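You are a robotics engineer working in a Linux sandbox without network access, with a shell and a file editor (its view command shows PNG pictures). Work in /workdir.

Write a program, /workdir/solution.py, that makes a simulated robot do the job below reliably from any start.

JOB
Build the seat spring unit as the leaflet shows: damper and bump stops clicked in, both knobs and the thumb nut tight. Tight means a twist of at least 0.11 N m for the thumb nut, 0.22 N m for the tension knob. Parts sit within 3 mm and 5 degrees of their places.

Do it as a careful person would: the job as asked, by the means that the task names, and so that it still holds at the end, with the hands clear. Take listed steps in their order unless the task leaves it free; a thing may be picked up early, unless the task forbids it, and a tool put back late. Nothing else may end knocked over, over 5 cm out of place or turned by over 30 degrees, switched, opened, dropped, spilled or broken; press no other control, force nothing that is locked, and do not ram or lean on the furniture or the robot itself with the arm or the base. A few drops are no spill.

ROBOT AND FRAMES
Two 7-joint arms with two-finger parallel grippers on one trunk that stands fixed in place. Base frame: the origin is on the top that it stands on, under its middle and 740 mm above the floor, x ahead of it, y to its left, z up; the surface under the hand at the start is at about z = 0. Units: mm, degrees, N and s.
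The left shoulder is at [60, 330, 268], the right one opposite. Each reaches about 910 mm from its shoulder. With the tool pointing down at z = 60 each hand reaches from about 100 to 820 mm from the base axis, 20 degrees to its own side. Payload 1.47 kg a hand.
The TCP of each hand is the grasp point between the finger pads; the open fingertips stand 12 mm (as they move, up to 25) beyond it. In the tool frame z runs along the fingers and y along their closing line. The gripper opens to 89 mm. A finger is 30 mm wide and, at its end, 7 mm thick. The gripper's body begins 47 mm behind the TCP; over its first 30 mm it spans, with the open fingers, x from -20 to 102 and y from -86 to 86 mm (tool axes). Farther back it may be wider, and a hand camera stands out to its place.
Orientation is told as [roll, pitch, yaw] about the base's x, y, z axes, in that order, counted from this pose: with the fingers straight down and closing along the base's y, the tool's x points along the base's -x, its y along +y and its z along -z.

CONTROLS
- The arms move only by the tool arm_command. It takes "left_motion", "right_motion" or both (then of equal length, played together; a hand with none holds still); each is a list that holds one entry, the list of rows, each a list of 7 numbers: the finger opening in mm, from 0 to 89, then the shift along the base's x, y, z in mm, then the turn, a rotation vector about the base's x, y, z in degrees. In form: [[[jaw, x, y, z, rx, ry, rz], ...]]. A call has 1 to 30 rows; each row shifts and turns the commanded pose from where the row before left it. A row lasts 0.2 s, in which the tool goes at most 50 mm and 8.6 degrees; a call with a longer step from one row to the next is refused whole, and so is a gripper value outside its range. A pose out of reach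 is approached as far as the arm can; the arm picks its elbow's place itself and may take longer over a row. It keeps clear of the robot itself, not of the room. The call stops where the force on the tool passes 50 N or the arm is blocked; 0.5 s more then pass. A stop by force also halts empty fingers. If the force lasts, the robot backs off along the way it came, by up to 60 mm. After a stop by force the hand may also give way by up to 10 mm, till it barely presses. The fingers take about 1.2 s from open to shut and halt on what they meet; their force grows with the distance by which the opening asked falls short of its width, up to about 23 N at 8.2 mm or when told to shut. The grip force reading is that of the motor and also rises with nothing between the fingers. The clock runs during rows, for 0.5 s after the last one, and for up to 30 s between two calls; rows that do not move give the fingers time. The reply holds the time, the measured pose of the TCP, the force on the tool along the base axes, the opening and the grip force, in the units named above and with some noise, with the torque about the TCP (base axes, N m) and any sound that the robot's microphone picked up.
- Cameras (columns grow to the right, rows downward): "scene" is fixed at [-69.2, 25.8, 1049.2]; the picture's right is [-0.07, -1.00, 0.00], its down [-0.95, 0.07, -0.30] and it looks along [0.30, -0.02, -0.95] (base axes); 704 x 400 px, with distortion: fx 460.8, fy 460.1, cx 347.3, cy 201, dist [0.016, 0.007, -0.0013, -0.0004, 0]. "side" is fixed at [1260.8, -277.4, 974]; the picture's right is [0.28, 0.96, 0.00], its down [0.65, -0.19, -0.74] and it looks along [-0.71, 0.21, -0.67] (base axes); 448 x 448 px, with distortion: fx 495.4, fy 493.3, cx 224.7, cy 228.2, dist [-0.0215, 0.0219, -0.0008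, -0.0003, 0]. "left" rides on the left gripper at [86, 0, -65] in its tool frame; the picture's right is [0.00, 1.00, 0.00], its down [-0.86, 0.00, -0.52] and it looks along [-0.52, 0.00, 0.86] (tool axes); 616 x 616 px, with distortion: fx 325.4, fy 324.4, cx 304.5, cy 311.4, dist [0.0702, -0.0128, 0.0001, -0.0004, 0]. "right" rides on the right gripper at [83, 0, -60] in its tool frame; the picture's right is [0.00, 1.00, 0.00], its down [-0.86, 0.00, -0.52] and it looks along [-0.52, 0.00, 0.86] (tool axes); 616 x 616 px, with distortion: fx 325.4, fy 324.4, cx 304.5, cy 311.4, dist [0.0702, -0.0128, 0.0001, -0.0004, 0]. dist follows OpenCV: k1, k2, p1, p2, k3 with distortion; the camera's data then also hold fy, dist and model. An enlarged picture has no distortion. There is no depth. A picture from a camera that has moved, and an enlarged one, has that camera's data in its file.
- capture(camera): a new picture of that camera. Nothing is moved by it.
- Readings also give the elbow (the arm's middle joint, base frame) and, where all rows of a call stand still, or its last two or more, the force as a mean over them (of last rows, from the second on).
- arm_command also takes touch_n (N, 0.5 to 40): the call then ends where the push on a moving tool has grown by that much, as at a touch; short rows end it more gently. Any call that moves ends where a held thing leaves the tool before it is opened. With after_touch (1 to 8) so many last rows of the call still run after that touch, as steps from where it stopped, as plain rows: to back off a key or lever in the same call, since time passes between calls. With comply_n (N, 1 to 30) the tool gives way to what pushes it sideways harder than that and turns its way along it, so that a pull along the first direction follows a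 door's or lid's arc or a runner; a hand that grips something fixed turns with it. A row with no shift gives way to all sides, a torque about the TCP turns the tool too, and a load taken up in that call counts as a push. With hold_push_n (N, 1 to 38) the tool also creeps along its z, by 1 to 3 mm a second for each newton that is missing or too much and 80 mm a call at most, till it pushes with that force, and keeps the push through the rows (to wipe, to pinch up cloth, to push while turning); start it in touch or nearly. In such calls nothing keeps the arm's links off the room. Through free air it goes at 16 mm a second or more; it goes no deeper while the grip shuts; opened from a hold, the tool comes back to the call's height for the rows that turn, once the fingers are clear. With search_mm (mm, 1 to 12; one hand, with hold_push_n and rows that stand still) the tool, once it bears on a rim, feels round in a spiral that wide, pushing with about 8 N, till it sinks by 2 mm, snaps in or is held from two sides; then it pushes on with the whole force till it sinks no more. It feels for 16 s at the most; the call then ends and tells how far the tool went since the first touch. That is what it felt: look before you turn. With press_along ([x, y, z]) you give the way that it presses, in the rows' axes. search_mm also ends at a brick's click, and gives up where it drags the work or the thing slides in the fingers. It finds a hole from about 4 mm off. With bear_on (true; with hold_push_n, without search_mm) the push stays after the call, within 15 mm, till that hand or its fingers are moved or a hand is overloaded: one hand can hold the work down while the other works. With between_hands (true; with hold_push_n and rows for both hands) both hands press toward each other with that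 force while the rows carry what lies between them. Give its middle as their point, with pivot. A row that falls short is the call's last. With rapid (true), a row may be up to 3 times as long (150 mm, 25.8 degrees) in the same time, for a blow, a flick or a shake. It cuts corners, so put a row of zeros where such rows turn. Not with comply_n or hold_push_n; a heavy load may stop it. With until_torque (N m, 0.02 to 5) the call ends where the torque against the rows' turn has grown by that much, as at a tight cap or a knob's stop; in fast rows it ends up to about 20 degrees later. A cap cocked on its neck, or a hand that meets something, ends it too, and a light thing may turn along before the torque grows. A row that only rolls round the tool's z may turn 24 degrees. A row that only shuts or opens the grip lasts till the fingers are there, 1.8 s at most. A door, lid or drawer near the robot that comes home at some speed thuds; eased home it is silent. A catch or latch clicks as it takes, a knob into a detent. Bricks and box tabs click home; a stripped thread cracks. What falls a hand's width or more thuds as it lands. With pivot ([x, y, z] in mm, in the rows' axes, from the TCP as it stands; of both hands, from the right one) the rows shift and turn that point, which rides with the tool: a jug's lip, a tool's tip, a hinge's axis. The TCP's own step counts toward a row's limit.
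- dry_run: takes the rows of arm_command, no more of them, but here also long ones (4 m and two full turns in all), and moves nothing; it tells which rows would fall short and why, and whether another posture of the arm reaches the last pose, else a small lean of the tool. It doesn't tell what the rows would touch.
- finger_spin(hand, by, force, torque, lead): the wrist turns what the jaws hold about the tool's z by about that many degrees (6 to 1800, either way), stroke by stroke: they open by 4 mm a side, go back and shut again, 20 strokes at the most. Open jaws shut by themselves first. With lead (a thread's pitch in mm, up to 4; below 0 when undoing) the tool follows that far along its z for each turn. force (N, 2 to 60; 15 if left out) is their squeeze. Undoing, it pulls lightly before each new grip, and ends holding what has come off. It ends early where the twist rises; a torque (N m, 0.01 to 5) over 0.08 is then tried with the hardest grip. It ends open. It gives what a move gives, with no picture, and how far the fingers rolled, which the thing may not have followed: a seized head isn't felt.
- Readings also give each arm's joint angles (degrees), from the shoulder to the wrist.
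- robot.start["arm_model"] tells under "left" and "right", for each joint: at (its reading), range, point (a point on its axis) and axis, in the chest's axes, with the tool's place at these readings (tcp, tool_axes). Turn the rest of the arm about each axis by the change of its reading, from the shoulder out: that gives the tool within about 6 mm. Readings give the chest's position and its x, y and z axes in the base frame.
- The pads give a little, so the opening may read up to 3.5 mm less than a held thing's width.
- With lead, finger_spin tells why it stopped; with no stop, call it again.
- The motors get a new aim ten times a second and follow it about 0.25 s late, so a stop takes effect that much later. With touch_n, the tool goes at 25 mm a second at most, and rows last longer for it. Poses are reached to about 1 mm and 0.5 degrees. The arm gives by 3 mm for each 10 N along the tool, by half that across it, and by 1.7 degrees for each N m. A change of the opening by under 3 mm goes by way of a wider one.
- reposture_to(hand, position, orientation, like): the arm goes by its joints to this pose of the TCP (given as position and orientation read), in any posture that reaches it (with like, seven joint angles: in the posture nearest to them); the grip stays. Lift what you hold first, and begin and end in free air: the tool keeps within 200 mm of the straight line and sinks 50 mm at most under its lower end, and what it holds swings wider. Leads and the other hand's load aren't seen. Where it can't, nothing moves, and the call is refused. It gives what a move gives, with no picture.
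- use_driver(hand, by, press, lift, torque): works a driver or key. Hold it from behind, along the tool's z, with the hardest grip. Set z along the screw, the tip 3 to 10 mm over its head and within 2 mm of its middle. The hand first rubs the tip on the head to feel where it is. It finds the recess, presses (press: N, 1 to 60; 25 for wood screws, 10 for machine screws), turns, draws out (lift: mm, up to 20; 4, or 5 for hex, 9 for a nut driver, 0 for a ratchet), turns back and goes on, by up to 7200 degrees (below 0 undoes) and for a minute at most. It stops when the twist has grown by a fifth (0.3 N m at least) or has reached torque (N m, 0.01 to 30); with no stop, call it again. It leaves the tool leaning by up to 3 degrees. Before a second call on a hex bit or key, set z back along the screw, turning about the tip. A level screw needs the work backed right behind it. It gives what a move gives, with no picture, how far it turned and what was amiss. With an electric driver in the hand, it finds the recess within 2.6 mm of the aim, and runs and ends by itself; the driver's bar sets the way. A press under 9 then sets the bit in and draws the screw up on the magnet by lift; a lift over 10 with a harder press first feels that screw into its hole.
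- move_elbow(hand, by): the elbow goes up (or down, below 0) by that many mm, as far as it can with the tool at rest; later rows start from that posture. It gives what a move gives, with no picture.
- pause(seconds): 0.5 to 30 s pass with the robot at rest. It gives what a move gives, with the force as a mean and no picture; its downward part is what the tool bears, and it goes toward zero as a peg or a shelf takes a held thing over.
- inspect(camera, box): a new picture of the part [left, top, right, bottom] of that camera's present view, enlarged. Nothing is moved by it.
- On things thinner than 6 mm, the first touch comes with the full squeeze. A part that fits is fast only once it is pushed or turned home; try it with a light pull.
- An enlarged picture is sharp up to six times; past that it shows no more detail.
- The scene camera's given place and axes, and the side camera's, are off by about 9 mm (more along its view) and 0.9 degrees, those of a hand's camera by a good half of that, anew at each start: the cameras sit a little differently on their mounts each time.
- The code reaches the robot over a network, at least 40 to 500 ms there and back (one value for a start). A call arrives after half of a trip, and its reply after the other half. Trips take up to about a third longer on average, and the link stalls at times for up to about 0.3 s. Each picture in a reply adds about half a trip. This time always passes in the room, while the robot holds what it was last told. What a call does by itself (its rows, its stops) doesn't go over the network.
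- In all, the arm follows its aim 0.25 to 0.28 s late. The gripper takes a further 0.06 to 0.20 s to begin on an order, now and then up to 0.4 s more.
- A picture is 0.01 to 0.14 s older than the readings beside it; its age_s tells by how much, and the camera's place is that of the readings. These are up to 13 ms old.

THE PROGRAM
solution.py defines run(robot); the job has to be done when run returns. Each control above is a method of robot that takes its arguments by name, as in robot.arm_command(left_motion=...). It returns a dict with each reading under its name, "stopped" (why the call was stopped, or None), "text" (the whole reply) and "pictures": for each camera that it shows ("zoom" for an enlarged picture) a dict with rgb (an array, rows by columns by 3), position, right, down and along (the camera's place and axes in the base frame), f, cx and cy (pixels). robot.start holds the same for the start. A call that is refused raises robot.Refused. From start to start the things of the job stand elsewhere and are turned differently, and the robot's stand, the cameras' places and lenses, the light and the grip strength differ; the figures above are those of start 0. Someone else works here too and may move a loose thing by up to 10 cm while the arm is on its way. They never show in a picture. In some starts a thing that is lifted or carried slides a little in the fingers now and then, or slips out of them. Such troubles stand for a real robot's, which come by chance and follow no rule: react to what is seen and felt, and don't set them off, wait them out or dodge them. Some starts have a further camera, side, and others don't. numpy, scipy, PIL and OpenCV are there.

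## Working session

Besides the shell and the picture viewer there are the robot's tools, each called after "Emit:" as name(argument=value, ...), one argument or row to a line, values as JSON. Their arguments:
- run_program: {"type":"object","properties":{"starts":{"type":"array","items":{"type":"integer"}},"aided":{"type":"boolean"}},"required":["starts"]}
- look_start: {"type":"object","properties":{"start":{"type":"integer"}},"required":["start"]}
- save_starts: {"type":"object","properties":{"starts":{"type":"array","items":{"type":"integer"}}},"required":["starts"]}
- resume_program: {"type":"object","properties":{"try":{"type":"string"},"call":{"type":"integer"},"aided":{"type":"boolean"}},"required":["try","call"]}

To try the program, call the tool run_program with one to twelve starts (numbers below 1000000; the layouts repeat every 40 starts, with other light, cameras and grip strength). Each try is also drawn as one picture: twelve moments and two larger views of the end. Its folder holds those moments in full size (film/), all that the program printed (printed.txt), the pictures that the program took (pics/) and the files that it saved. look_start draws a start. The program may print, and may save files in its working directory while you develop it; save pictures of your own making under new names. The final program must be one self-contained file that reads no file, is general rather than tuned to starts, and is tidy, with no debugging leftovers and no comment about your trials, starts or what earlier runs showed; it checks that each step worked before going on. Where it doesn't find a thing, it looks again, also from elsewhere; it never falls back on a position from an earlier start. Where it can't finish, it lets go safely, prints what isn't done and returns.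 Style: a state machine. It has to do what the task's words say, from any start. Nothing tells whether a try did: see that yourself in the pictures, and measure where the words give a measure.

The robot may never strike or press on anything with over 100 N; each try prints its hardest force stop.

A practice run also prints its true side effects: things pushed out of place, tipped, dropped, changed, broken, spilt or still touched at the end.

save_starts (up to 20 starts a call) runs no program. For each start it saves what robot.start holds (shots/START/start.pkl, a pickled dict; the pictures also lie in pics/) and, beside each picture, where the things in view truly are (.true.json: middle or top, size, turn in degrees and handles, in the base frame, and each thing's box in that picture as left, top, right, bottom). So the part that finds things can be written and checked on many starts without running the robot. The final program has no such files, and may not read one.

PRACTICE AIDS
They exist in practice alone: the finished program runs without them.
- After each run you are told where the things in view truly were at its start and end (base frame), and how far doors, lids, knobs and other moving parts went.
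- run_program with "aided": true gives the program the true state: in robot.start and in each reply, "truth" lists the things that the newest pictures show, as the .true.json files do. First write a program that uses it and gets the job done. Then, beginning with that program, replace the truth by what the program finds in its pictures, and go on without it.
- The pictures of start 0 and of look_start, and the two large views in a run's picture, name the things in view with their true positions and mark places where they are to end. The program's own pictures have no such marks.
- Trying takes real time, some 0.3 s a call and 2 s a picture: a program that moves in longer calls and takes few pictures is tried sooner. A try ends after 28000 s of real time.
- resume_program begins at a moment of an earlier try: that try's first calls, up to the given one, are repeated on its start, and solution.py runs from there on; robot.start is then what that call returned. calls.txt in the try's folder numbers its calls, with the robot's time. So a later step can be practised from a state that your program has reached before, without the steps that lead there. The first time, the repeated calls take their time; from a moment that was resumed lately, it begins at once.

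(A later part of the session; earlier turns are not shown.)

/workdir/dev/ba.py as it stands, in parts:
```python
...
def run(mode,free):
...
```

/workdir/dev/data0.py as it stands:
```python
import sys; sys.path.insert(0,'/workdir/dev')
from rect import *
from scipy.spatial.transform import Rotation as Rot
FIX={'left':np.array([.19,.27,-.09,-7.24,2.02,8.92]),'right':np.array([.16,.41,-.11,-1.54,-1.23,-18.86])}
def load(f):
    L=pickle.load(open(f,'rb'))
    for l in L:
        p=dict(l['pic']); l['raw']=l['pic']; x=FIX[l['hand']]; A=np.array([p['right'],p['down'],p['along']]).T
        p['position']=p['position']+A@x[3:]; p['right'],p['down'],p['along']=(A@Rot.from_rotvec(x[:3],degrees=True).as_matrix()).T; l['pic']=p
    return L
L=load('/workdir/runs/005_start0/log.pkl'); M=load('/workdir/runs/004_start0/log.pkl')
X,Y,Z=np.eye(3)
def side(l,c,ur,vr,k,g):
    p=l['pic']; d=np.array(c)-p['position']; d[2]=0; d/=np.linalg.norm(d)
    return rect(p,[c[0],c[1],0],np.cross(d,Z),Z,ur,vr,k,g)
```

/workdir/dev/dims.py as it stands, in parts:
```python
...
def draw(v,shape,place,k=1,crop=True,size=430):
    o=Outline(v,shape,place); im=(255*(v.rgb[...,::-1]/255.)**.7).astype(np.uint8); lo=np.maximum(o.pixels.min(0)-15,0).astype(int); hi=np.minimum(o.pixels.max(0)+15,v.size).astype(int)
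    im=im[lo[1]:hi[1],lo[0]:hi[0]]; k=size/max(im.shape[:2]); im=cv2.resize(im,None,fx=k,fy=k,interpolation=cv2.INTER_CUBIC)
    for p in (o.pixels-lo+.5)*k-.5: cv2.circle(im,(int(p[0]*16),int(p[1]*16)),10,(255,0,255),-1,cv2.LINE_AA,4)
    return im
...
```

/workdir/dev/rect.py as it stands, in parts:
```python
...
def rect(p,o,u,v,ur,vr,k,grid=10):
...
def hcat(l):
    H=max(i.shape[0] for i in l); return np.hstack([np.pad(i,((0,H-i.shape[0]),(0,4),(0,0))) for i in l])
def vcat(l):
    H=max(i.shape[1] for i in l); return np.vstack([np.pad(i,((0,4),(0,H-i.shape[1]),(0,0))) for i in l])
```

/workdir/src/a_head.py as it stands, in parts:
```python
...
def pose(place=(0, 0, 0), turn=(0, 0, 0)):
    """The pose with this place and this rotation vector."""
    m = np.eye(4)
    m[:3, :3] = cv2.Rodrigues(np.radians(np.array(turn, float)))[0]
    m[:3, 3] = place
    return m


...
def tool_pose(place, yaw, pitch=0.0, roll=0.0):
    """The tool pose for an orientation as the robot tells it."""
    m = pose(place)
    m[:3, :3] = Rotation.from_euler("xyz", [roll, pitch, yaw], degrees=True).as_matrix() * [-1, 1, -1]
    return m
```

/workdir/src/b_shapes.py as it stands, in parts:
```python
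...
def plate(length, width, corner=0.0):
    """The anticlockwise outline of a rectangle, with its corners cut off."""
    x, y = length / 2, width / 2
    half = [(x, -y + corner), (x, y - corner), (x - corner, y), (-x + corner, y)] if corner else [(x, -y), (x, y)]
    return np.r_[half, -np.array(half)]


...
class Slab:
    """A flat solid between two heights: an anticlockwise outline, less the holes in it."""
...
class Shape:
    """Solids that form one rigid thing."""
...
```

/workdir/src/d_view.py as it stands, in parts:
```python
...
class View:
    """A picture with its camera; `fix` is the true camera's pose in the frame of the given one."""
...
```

Emit:
run_program(
  starts=[0],
  aided=true,
)

```text
start 0: the program ran to its end; ended at 39 s after 45 calls; force stops 0; side effects: none; picture: runs/006_start0/film.png
truly, at the start (base frame, mm): spring unit base middle [302.0, 52.0, 64.0], turned 90.0 degrees; seat bracket middle [134.0, -19.0, 22.0], turned 83.0 degrees; rubber buffer middle [505.0, -249.0, 6.0], turned 134.0 degrees; spring cup middle [200.0, 239.0, 10.0], turned 157.0 degrees; coil spring middle [428.0, 201.0, 36.0], turned 98.0 degrees; guide bush middle [268.0, -121.0, 14.0], turned 3.0 degrees; spring cup middle [489.0, 364.0, 10.0], turned 79.0 degrees; coil spring middle [433.0, 13.0, 36.0], turned -11.0 degrees; guide bush middle [239.0, -263.0, 14.0], turned 116.0 degrees; damper middle [396.0, -355.0, 55.0], turned -90.0 degrees; thumb nut middle [584.0, -281.0, 9.0], turned -35.0 degrees; bump stop middle [330.0, -134.0, 24.0], turned 73.0 degrees; tension knob middle [418.0, -449.0, 12.0], turned -94.0 degrees; bump stop middle [524.0, -290.0, 12.0], turned 25.0 degrees; tension knob middle [269.0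, -382.0, 12.0], turned -65.0 degrees; parts rack middle [370.0, -300.0, 9.0], turned -90.0 degrees
truly, at the end (base frame, mm): spring unit base middle [302.0, 52.0, 64.0], turned 90.0 degrees; seat bracket middle [134.0, -19.0, 22.0], turned 83.0 degrees; rubber buffer middle [505.0, -249.0, 6.0], turned 134.0 degrees; spring cup middle [200.0, 239.0, 10.0], turned 157.0 degrees; coil spring middle [428.0, 201.0, 36.0], turned 98.0 degrees; guide bush middle [268.0, -121.0, 14.0], turned 3.0 degrees; spring cup middle [489.0, 364.0, 10.0], turned 79.0 degrees; coil spring middle [433.0, 13.0, 36.0], turned -11.0 degrees; guide bush middle [239.0, -263.0, 14.0], turned 116.0 degrees; damper middle [396.0, -355.0, 55.0], turned -90.0 degrees; thumb nut middle [584.0, -281.0, 9.0], turned -35.0 degrees; bump stop middle [330.0, -134.0, 24.0], turned 73.0 degrees; tension knob middle [418.0, -449.0, 12.0], turned -94.0 degrees; bump stop middle [524.0, -290.0, 12.0], turned 25.0 degrees; tension knob middle [269.0, -382.0, 12.0], turned -65.0 degrees; parts rack middle [370.0, -300.0, 9.0], turned -90.0 degrees
fer', 'centre': [505.0, -249.0, 6.0], 'size': [28.0, 27.0, 12.0], 'yaw': 134.0, 'tilt': 0, 'foot_top_z': [0.0, 12.0]}, {'name': 'spring cup', 'centre': [200.0, 239.0, 10.0], 'size': [50.0, 50.0, 19.0], 'yaw': 157.0, 'tilt': 0, 'foot_top_z': [0.0, 19.0]}, {'name': 'coil spring', 'centre': [428.0, 201.0, 36.0], 'size': [44.0, 44.0, 72.0], 'yaw': 98.0, 'tilt': 0, 'foot_top_z': [0.0, 72.0]}, {'name': 'guide bush', 'centre': [268.0, -121.0, 14.0], 'size': [30.0, 29.0, 28.0], 'yaw': 3.0, 'tilt': 0, 'foot_top_z': [0.0, 28.0]}, {'name': 'spring cup', 'centre': [489.0, 364.0, 10.0], 'size': [50.0, 50.0, 19.0], 'yaw': 79.0, 'tilt': 0, 'foot_top_z': [0.0, 19.0]}, {'name':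 'coil spring', 'centre': [433.0, 13.0, 36.0], 'size': [44.0, 44.0, 72.0], 'yaw': -11.0, 'tilt': 0, 'foot_top_z': [0.0, 72.0]}, {'name': 'guide bush', 'centre': [239.0, -263.0, 14.0], 'size': [30.0, 29.0, 28.0], 'yaw': 116.0, 'tilt': 0, 'foot_top_z': [0.0, 28.0]}, {'name': 'damper', 'centre': [396.0, -355.0, 55.0], 'size': [26.0, 26.0, 110.0], 'yaw': -90.0, 'tilt': 0, 'foot_top_z': [0.0, 110.0]}, {'name': 'thumb nut', 'centre': [584.0, -281.0, 9.0], 'size': [28.0, 28.0, 17.0], 'yaw': -35.0, 'tilt': 0, 'foot_top_z': [0.0, 17.0]}, {'name': 'bump stop', 'centre': [330.0, -134.0, 24.0], 'size': [24.0, 24.0, 47.0], 'yaw': 73.0, 'tilt': 0, 'foot_top_z': [0.0, 47.0]}, {'name': 'tension knob', 'centre': [418.0, -449.0, 12.0], 'size': [39.0, 45.0, 23.0], 'yaw': -94.0, 'tilt': 0, 'foot_top_z': [0.0, 23.0]}, {'name': 'bump stop', 'centre': [524.0, -290.0, 12.0], 'size': [24.0, 24.0, 47.0], 'yaw': 25.0, 'tilt': 90, 'foot_top_z': [-3.0, 26.0]}, {'name': 'tension knob', 'centre': [269.0, -382.0, 12.0], 'size': [39.0, 45.0, 23.0], 'yaw': -65.0, 'tilt': 0, 'foot_top_z': [0.0, 23.0]}, {'name': 'parts rack', 'centre': [370.0, -300.0, 9.0], 'size': [164.0, 104.0, 18.0], 'yaw': -90.0, 'tilt': 0, 'foot_top_z': [0.0, 18.0]}], 'pictures': {}}
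right hand would fall short: row 1 (row 1: the arm would meet the robot's body; short by 104.0 mm and 0.0 degrees; no clear posture reaches the last pose from here)
right hand would fall short: row 1 (row 1: the arm would meet the robot's body; short by 47.0 mm and 0.0 degrees; no clear posture reaches the last pose from here)
right hand would fall short: row 1 (row 1: the arm would meet the other arm; short by 33.0 mm and 0.0 degrees; no clear posture reaches the last pose from here; it does with the tool turned by [11.0, 11.0, 0.0] degrees about the base axes)
every row is in reach
```

```bash
cd /workdir; head -12 $(ls -d runs/* | tail -1)/printed.txt | cut -c1-200
```

```text
right REP [ 430 -200  250] -90 0 [ 19. -16.   0. 129.  -0.  66. -71.] [0.] -> [430.1, -199.8, 250.1] [0.0, 0.0, -90.2] [19.8, -15.6, -0.4, 129.4, -0.1, 66.2, -70.3] 2.2 None
[0, 0, 0, 0, 0, 0] 1 [430.0, -199.8, 249.9] [0.0, 0.0, -90.1] 3.0
[0, 0, 0, 0, 0, 0] 1 [430.0, -199.8, 249.9] [0.0, 0.0, -90.1] 3.8
[0, 0, 0, 0, 0, 0] 1 [430.0, -199.8, 249.9] [0.0, 0.0, -90.1] 4.6
[0.2, 0, 0, 0, 0, 0] 1 [430.0, -199.8, 249.9] [0.0, 0.0, -90.1] 5.5
[0.2, 0, 0, 0, 0, 0] 1 [430.0, -199.8, 249.9] [0.0, 0.0, -90.1] 6.3
[0.2, 0, 0, 0, 0, 0] 1 [430.0, -199.8, 249.9] [0.0, 0.0, -90.1] 7.1
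[0.2, 0, 0, 0, 0, 0] 1 [431.0, -199.8, 249.9] [0.0, 0.0, -90.1] 8.0
[0.2, 0, 0, 0, 0, 0] 1 [431.0, -199.7, 249.9] [0.0, 0.0, -90.1] 8.8
[0.2, 0, 0, 0, 0, 0] 1 [431.0, -199.7, 250.0] [0.0, 0.0, -90.1] 9.6
[0.2, 0, 0, 0, 0, 0] 1 [431.0, -199.7, 250.0] [0.0, 0.0, -90.1] 10.4
[0.2, 0, 0, 0, 0, 0] 1 [431.0, -199.7, 250.0] [0.0, 0.0, -90.1] 11.2
```

```bash
cd /workdir; sed -n 13,46p runs/006_start0/printed.txt | cut -c1-330
```

```text
[-0.2, 0, 0, 0, 0, 0] 1 [431.0, -199.7, 249.9] [0.0, 0.0, -90.1] 12.1
[-0.2, 0, 0, 0, 0, 0] 1 [431.0, -199.7, 249.9] [0.0, 0.0, -90.1] 12.9
[-0.2, 0, 0, 0, 0, 0] 1 [431.0, -199.7, 249.9] [0.0, 0.0, -90.1] 13.7
[-0.2, 0, 0, 0, 0, 0] 1 [431.0, -199.7, 249.9] [0.0, 0.0, -90.1] 14.6
[-0.2, 0, 0, 0, 0, 0] 1 [431.0, -199.7, 250.0] [0.0, 0.0, -90.1] 15.4
[0, 0, -20, 0, 0, 0] 3 [430.5, -199.6, 190.0] [0.0, 0.0, -90.1] 16.6
[0, 0, 0, 0, 0, 0] 1 [430.4, -199.6, 190.3] [0.0, 0.0, -90.1] 17.4
[0, 0, 20, 0, 0, 0] 3 [430.1, -199.9, 250.2] [0.1, 0.1, -90.1] 18.6
[0, 0, -20, 0, 0, 0] 3 [430.1, -199.5, 190.4] [0.0, 0.0, -90.1] 19.9
[0, 0, 0, 0, 0, 0] 1 [430.1, -199.6, 190.8] [0.0, 0.0, -90.1] 20.7
[0, 0, 20, 0, 0, 0] 3 [431.1, -199.9, 250.2] [0.1, 0.1, -90.1] 21.9
[0, 0, -20, 0, 0, 0] 3 [431.0, -200.1, 190.0] [-0.1, 0.0, -90.1] 23.1
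[0, 0, 0, 0, 0, 0] 1 [430.9, -200.1, 190.4] [0.0, 0.0, -90.1] 24.0
[0, 0, 20, 0, 0, 0] 3 [431.0, -200.2, 250.0] [0.1, 0.1, -90.1] 25.2
[0, 0, 0, 0.1, 0, 0] 1 [431.2, -200.0, 249.8] [0.0, 0.0, -90.1] 26.0
[0, 0, 0, 0.1, 0, 0] 1 [431.1, -200.0, 249.8] [0.0, 0.0, -90.1] 26.8
[0, 0, 0, 0.1, 0, 0] 1 [431.1, -200.0, 249.8] [0.0, 0.0, -90.1] 27.6
[0, 0, 0, 0.1, 0, 0] 1 [431.1, -200.2, 249.7] [0.1, 0.5, -90.1] 28.4
[0, 0, 0, 0.1, 0, 0] 1 [431.1, -200.1, 249.7] [0.1, 0.5, -90.1] 29.3
[0, 0, -2, 0, 0, 0] 2 [431.1, -200.2, 246.5] [0.0, 0.5, -90.1] 30.3
[0, 0, -2, 0, 0, 0] 2 [431.1, -200.1, 241.8] [0.0, 0.5, -90.1] 31.3
[0, 0, -2, 0, 0, 0] 2 [431.3, -200.3, 238.3] [0.0, 0.5, -90.1] 32.3
[0, 0, -2, 0, 0, 0] 2 [430.8, -200.0, 234.1] [0.1, 0.5, -90.1] 33.3
[0, 0, -2, 0, 0, 0] 2 [430.1, -199.8, 230.0] [0.0, 0.5, -90.1] 34.4
[0, 0, -2, 0, 0, 0] 2 [430.8, -200.3, 226.1] [0.0, 0.5, -90.1] 35.4
[430.7, -200.3, 226.0] [0.1, 0.5, -90.1]
[430.7, -200.3, 226.0] [0.1, 0.5, -90.1]
[430.7, -200.3, 226.0] [0.1, 0.5, -90.1]
{'stopped': None, 'text': 'right hand would fall short: row 1 (row 1: the arm is stretched; short by 290.0 mm and 0.0 degrees; no clear posture reaches the last pose from here)', 'right hand would fall short': 'row 1 (row 1: the arm is stretched; short by 290.0 mm and 0.0 degrees; no clear posture reaches the last pose from here
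right hand would fall short: row 1 (row 1: the arm would meet the robot's body; short by 104.0 mm and 0.0 degrees; no clear posture reaches the last pose from here)
right hand would fall short: row 1 (row 1: the arm would meet the robot's body; short by 47.0 mm and 0.0 degrees; no clear posture reaches the last pose from here)
right hand would fall short: row 1 (row 1: the arm would meet the other arm; short by 33.0 mm and 0.0 degrees; no clear posture reaches the last pose from here; it does with the tool turned by [11.0, 11.0, 0.0] degrees about the base axes)
every row is in reach
```

```bash
cd /workdir
cat > dev/e_fing.py <<'E'
import sys; sys.path.insert(0,'/workdir/dev')
from dims import *
def tip(w): return -30+np.sqrt(55**2-(w/2-9.5)**2)
ims=[]
for i,w in((30,89),(32,44.8),(34,0)):
    l=L[i]; r=l['last']; o=r['right_orientation']; v=View(l['raw'],pose([-.66,-2.02,-18.99],[.07,.22,.13])); T=tool_pose(np.array(r['right_position'])+[.22,-.89,.64],o[2],o[1],o[0])
    sh=Shape(*[Slab(plate(30,7)+[0,s*(w/2+3.5)],tip(w)-40,tip(w)) for s in(1,-1)])
    ims.append(draw(v,sh,T,size=[1800,1100,600][(i-30)//2]))
cv2.imwrite('pics/m.png',vcat([ims[0],hcat(ims[1:])]))
E
python3 dev/e_fing.py
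```

```text
(no output)
```

View /workdir/pics/m.png

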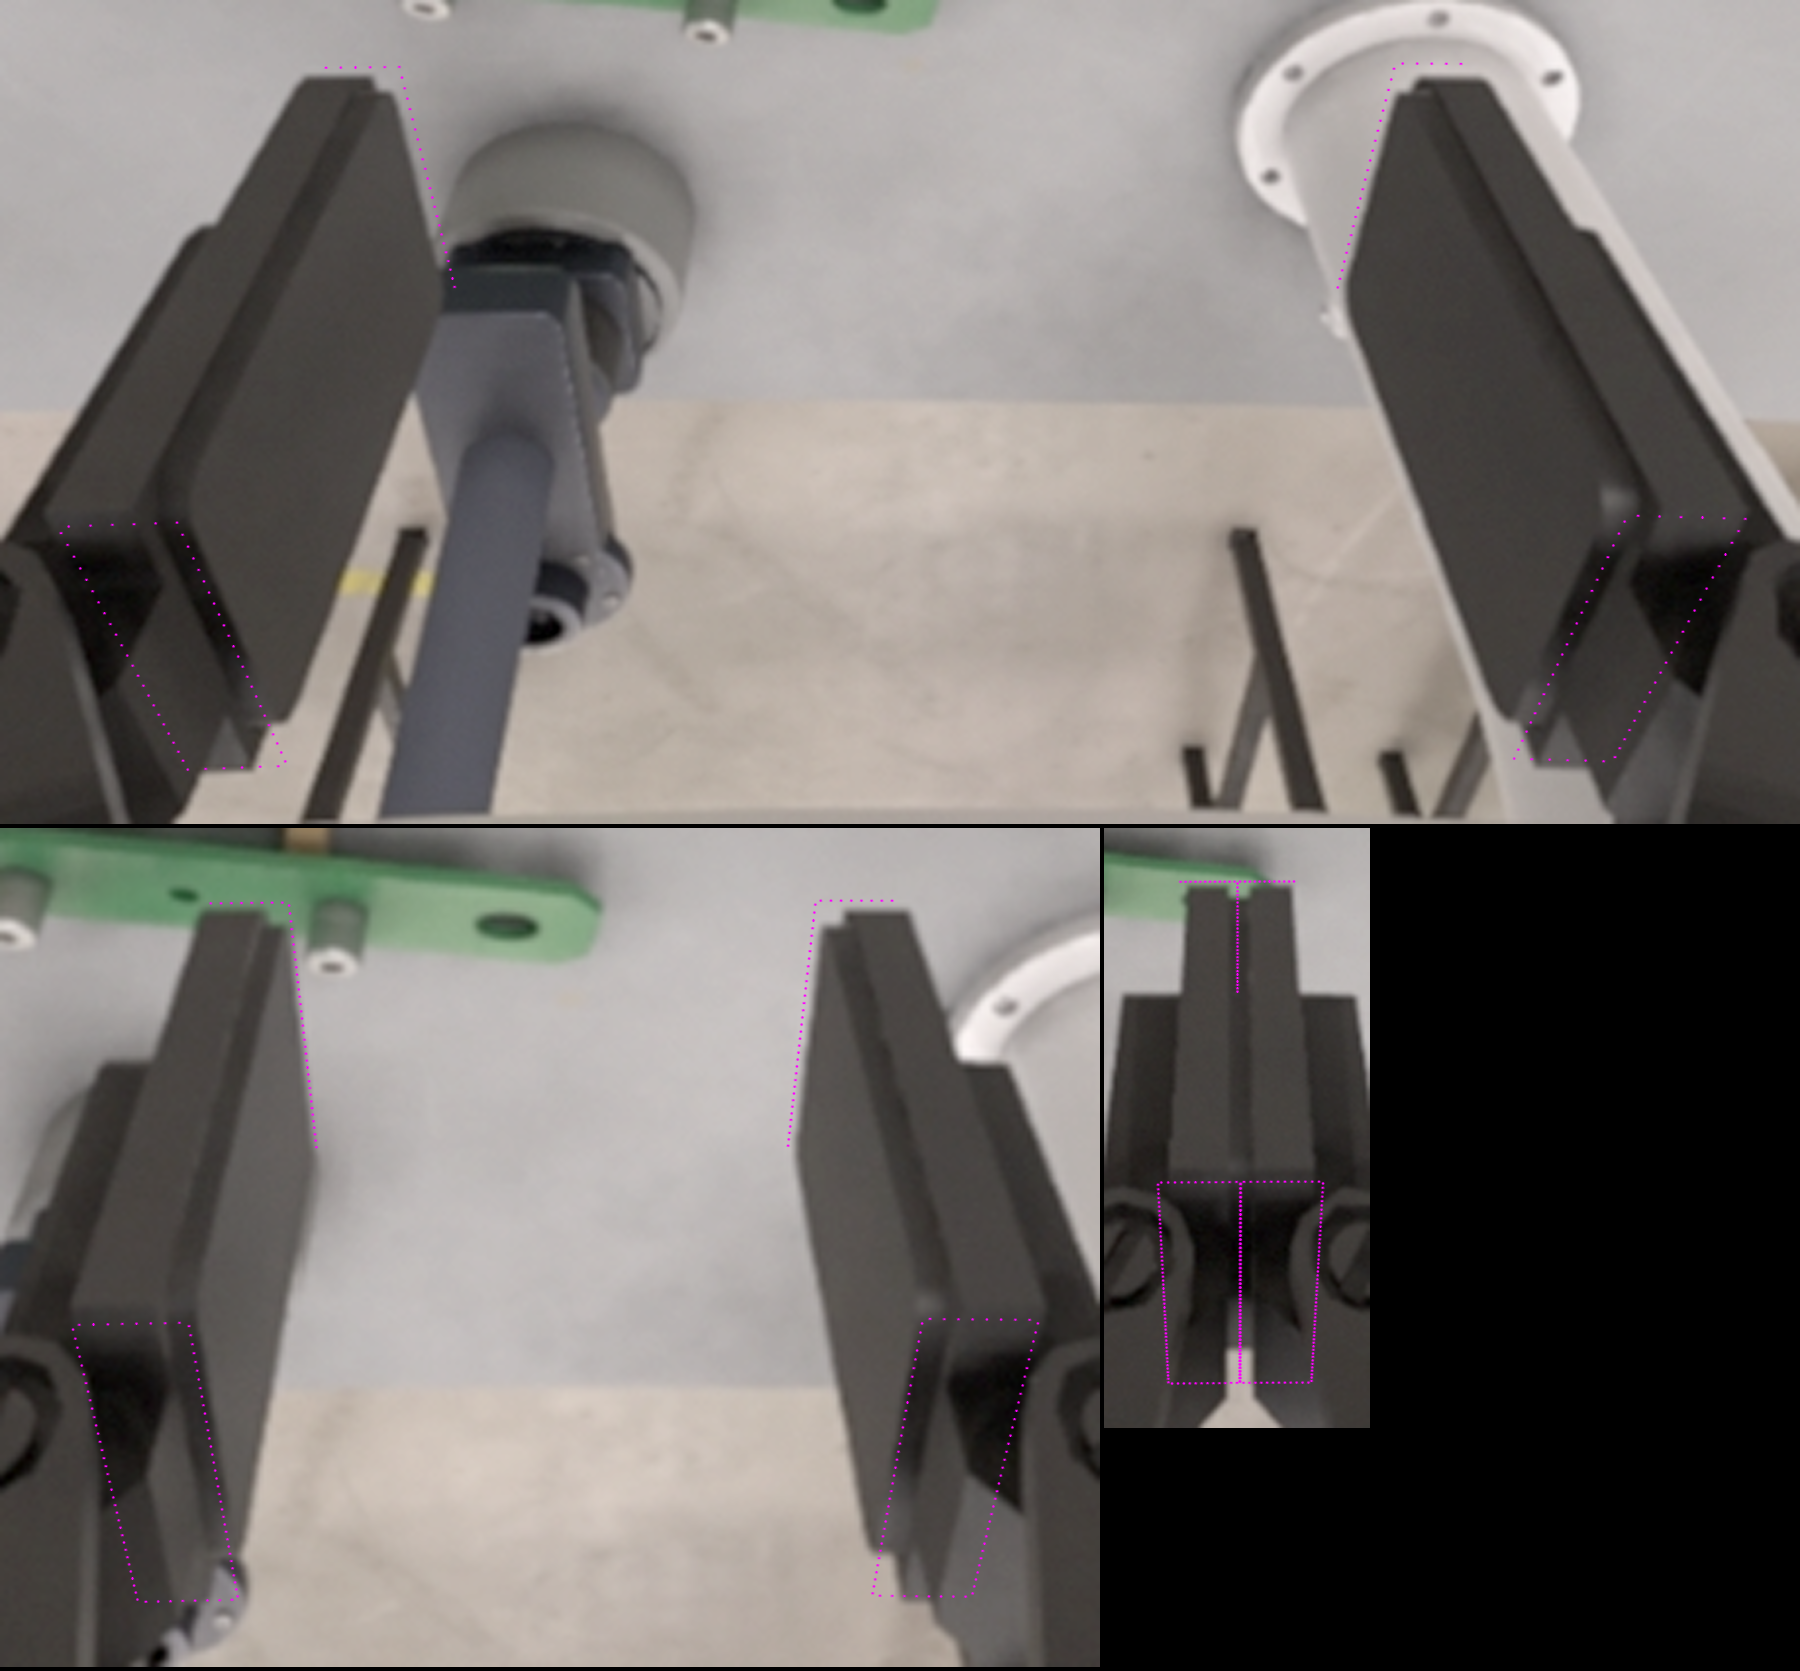

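```bash
cd /workdir; cat > dev/e_leaf.py <<'E'
exec(open('/workdir/dev/ba.py').read().split("for mode in('cam'")[0])
P=run('cam',list(range(6)))
s=(P[:,0]>490)&(P[:,2]>15)&(P[:,2]<270)&(abs(P[:,1]-30)<220); Q=P[s]
for th in (30,10,4,2,2):
    A=np.c_[Q[:,1],Q[:,2],np.ones(len(Q))]; w=np.ones(len(Q)) if th==30 else (abs(A@c-Q[:,0])<th)*1.
    c=np.linalg.lstsq(A*w[:,None],Q[:,0]*w,rcond=None)[0]
print(c,w.sum(),np.degrees(np.arctan(c[:2])))
import data0 as D
n=np.array([1,-c[0],-c[1]]); n/=np.linalg.norm(n); u=np.array([-c[0],-1,0]); u/=np.linalg.norm(u); v=np.cross(u,n); v*=np.sign(v[2]); o=np.array([c[2],0,0])
st=pickle.load(open('shots/0/start.pkl','rb'))
def fx(p,h):
    p=dict(p); x=D.FIX[h]; A=np.array([p['right'],p['down'],p['along']]).T
    p['position']=p['position']+A@x[3:]; p['right'],p['down'],p['along']=(A@Rot.from_rotvec(x[:3],degrees=True).as_matrix()).T; return p
a=rect(fx(st['pictures']['left'],'left'),o,u,v,(-260,200),(-20,340),1.3,20); b=rect(fx(st['pictures']['right'],'right'),o,u,v,(-260,200),(-20,340),1.3,20)
cv2.imwrite('pics/m.png',vcat([hcat([a,b,rect(D.L[27]['pic'],[0,-170,0],D.X,D.Z,(440,760),(-20,300),1.4,20)]),hcat([rect(D.M[18]['pic'],[100,0,12],-D.Y,D.X,(-140,140),(-120,130),2,10),rect(D.L[38]['pic'],[370,-300,18],-D.Y,D.X,(-110,110),(-80,80),2,10),rect(D.L[30]['pic'],[0,0,0],D.Y,D.X,(-440,120),(-120,160),1.2,20)])]))
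E
python3 dev/e_leaf.py
```

```text
cam 7647 med 0.137
[[  0.19   0.27  -0.09  -7.24   2.02   8.92]
 [  0.16   0.41  -0.11  -1.54  -1.23 -18.86]]
[ -0.03   0.57 486.19] 1796.0 [-1.56 29.87]
```

View /workdir/pics/m.png

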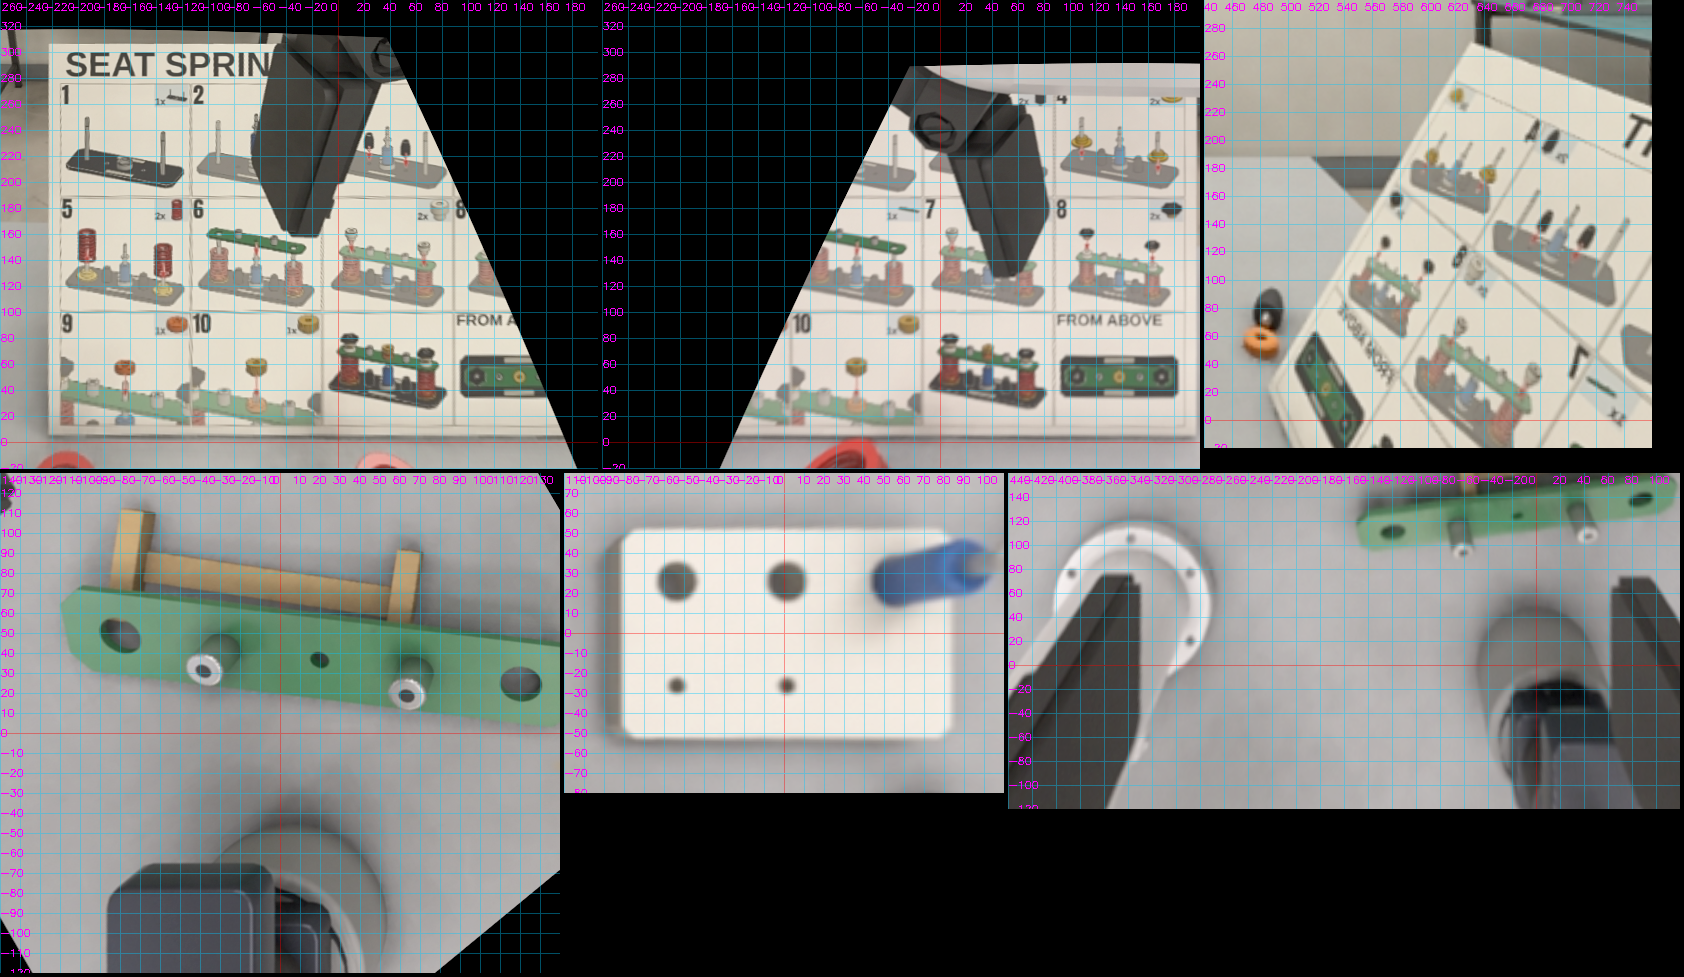

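```bash
cd /workdir && ls -R . | head -80 && wc -l src/* dev/*
```

```text
.:
dev
pics
runs
shots
solution.py
src
start0
truth_all.pkl

./dev:
ba.py
data0.py
dims.py
e1.py
e2.py
e3.py
e_cal.py
e_fing.py
e_leaf.py
e_off.py
kin.py
lib0.py
mont.py
rect.py

./pics:
layouts.png
leaf.png
leaf2.png
m.png
scenes0.png
scenes1.png
scenes2.png
scenes3.png
scenes4.png

./runs:
003_start0
004_start0
005_start0
006_start0

./runs/003_start0:
calls.txt
film
film.png
pics
printed.txt
solution.py

./runs/003_start0/film:
00_0s.png
01_0s.png
02_0s.png
03_5s.png
04_5s.png
05_5s.png
06_5s.png
07_5s.png
08_5s.png
09_6s.png
10_6s.png
11_6s.png

./runs/003_start0/pics:
000_left.json
000_left.png
000_right.json
000_right.png
000_scene.json
000_scene.png
000_side.json
000_side.png
001_zoom.json
001_zoom.png
004_left.json
004_left.png
005_zoom.json
   68 src/a_head.py
  129 src/b_shapes.py
    8 src/c_parts.py
  152 src/d_view.py
   53 dev/ba.py
   15 dev/data0.py
   57 dev/dims.py
   30 dev/e1.py
   32 dev/e2.py
   19 dev/e3.py
   20 dev/e_cal.py
    9 dev/e_fing.py
   15 dev/e_leaf.py
   16 dev/e_off.py
   27 dev/kin.py
   52 dev/lib0.py
   14 dev/mont.py
   27 dev/rect.py
  743 total
```

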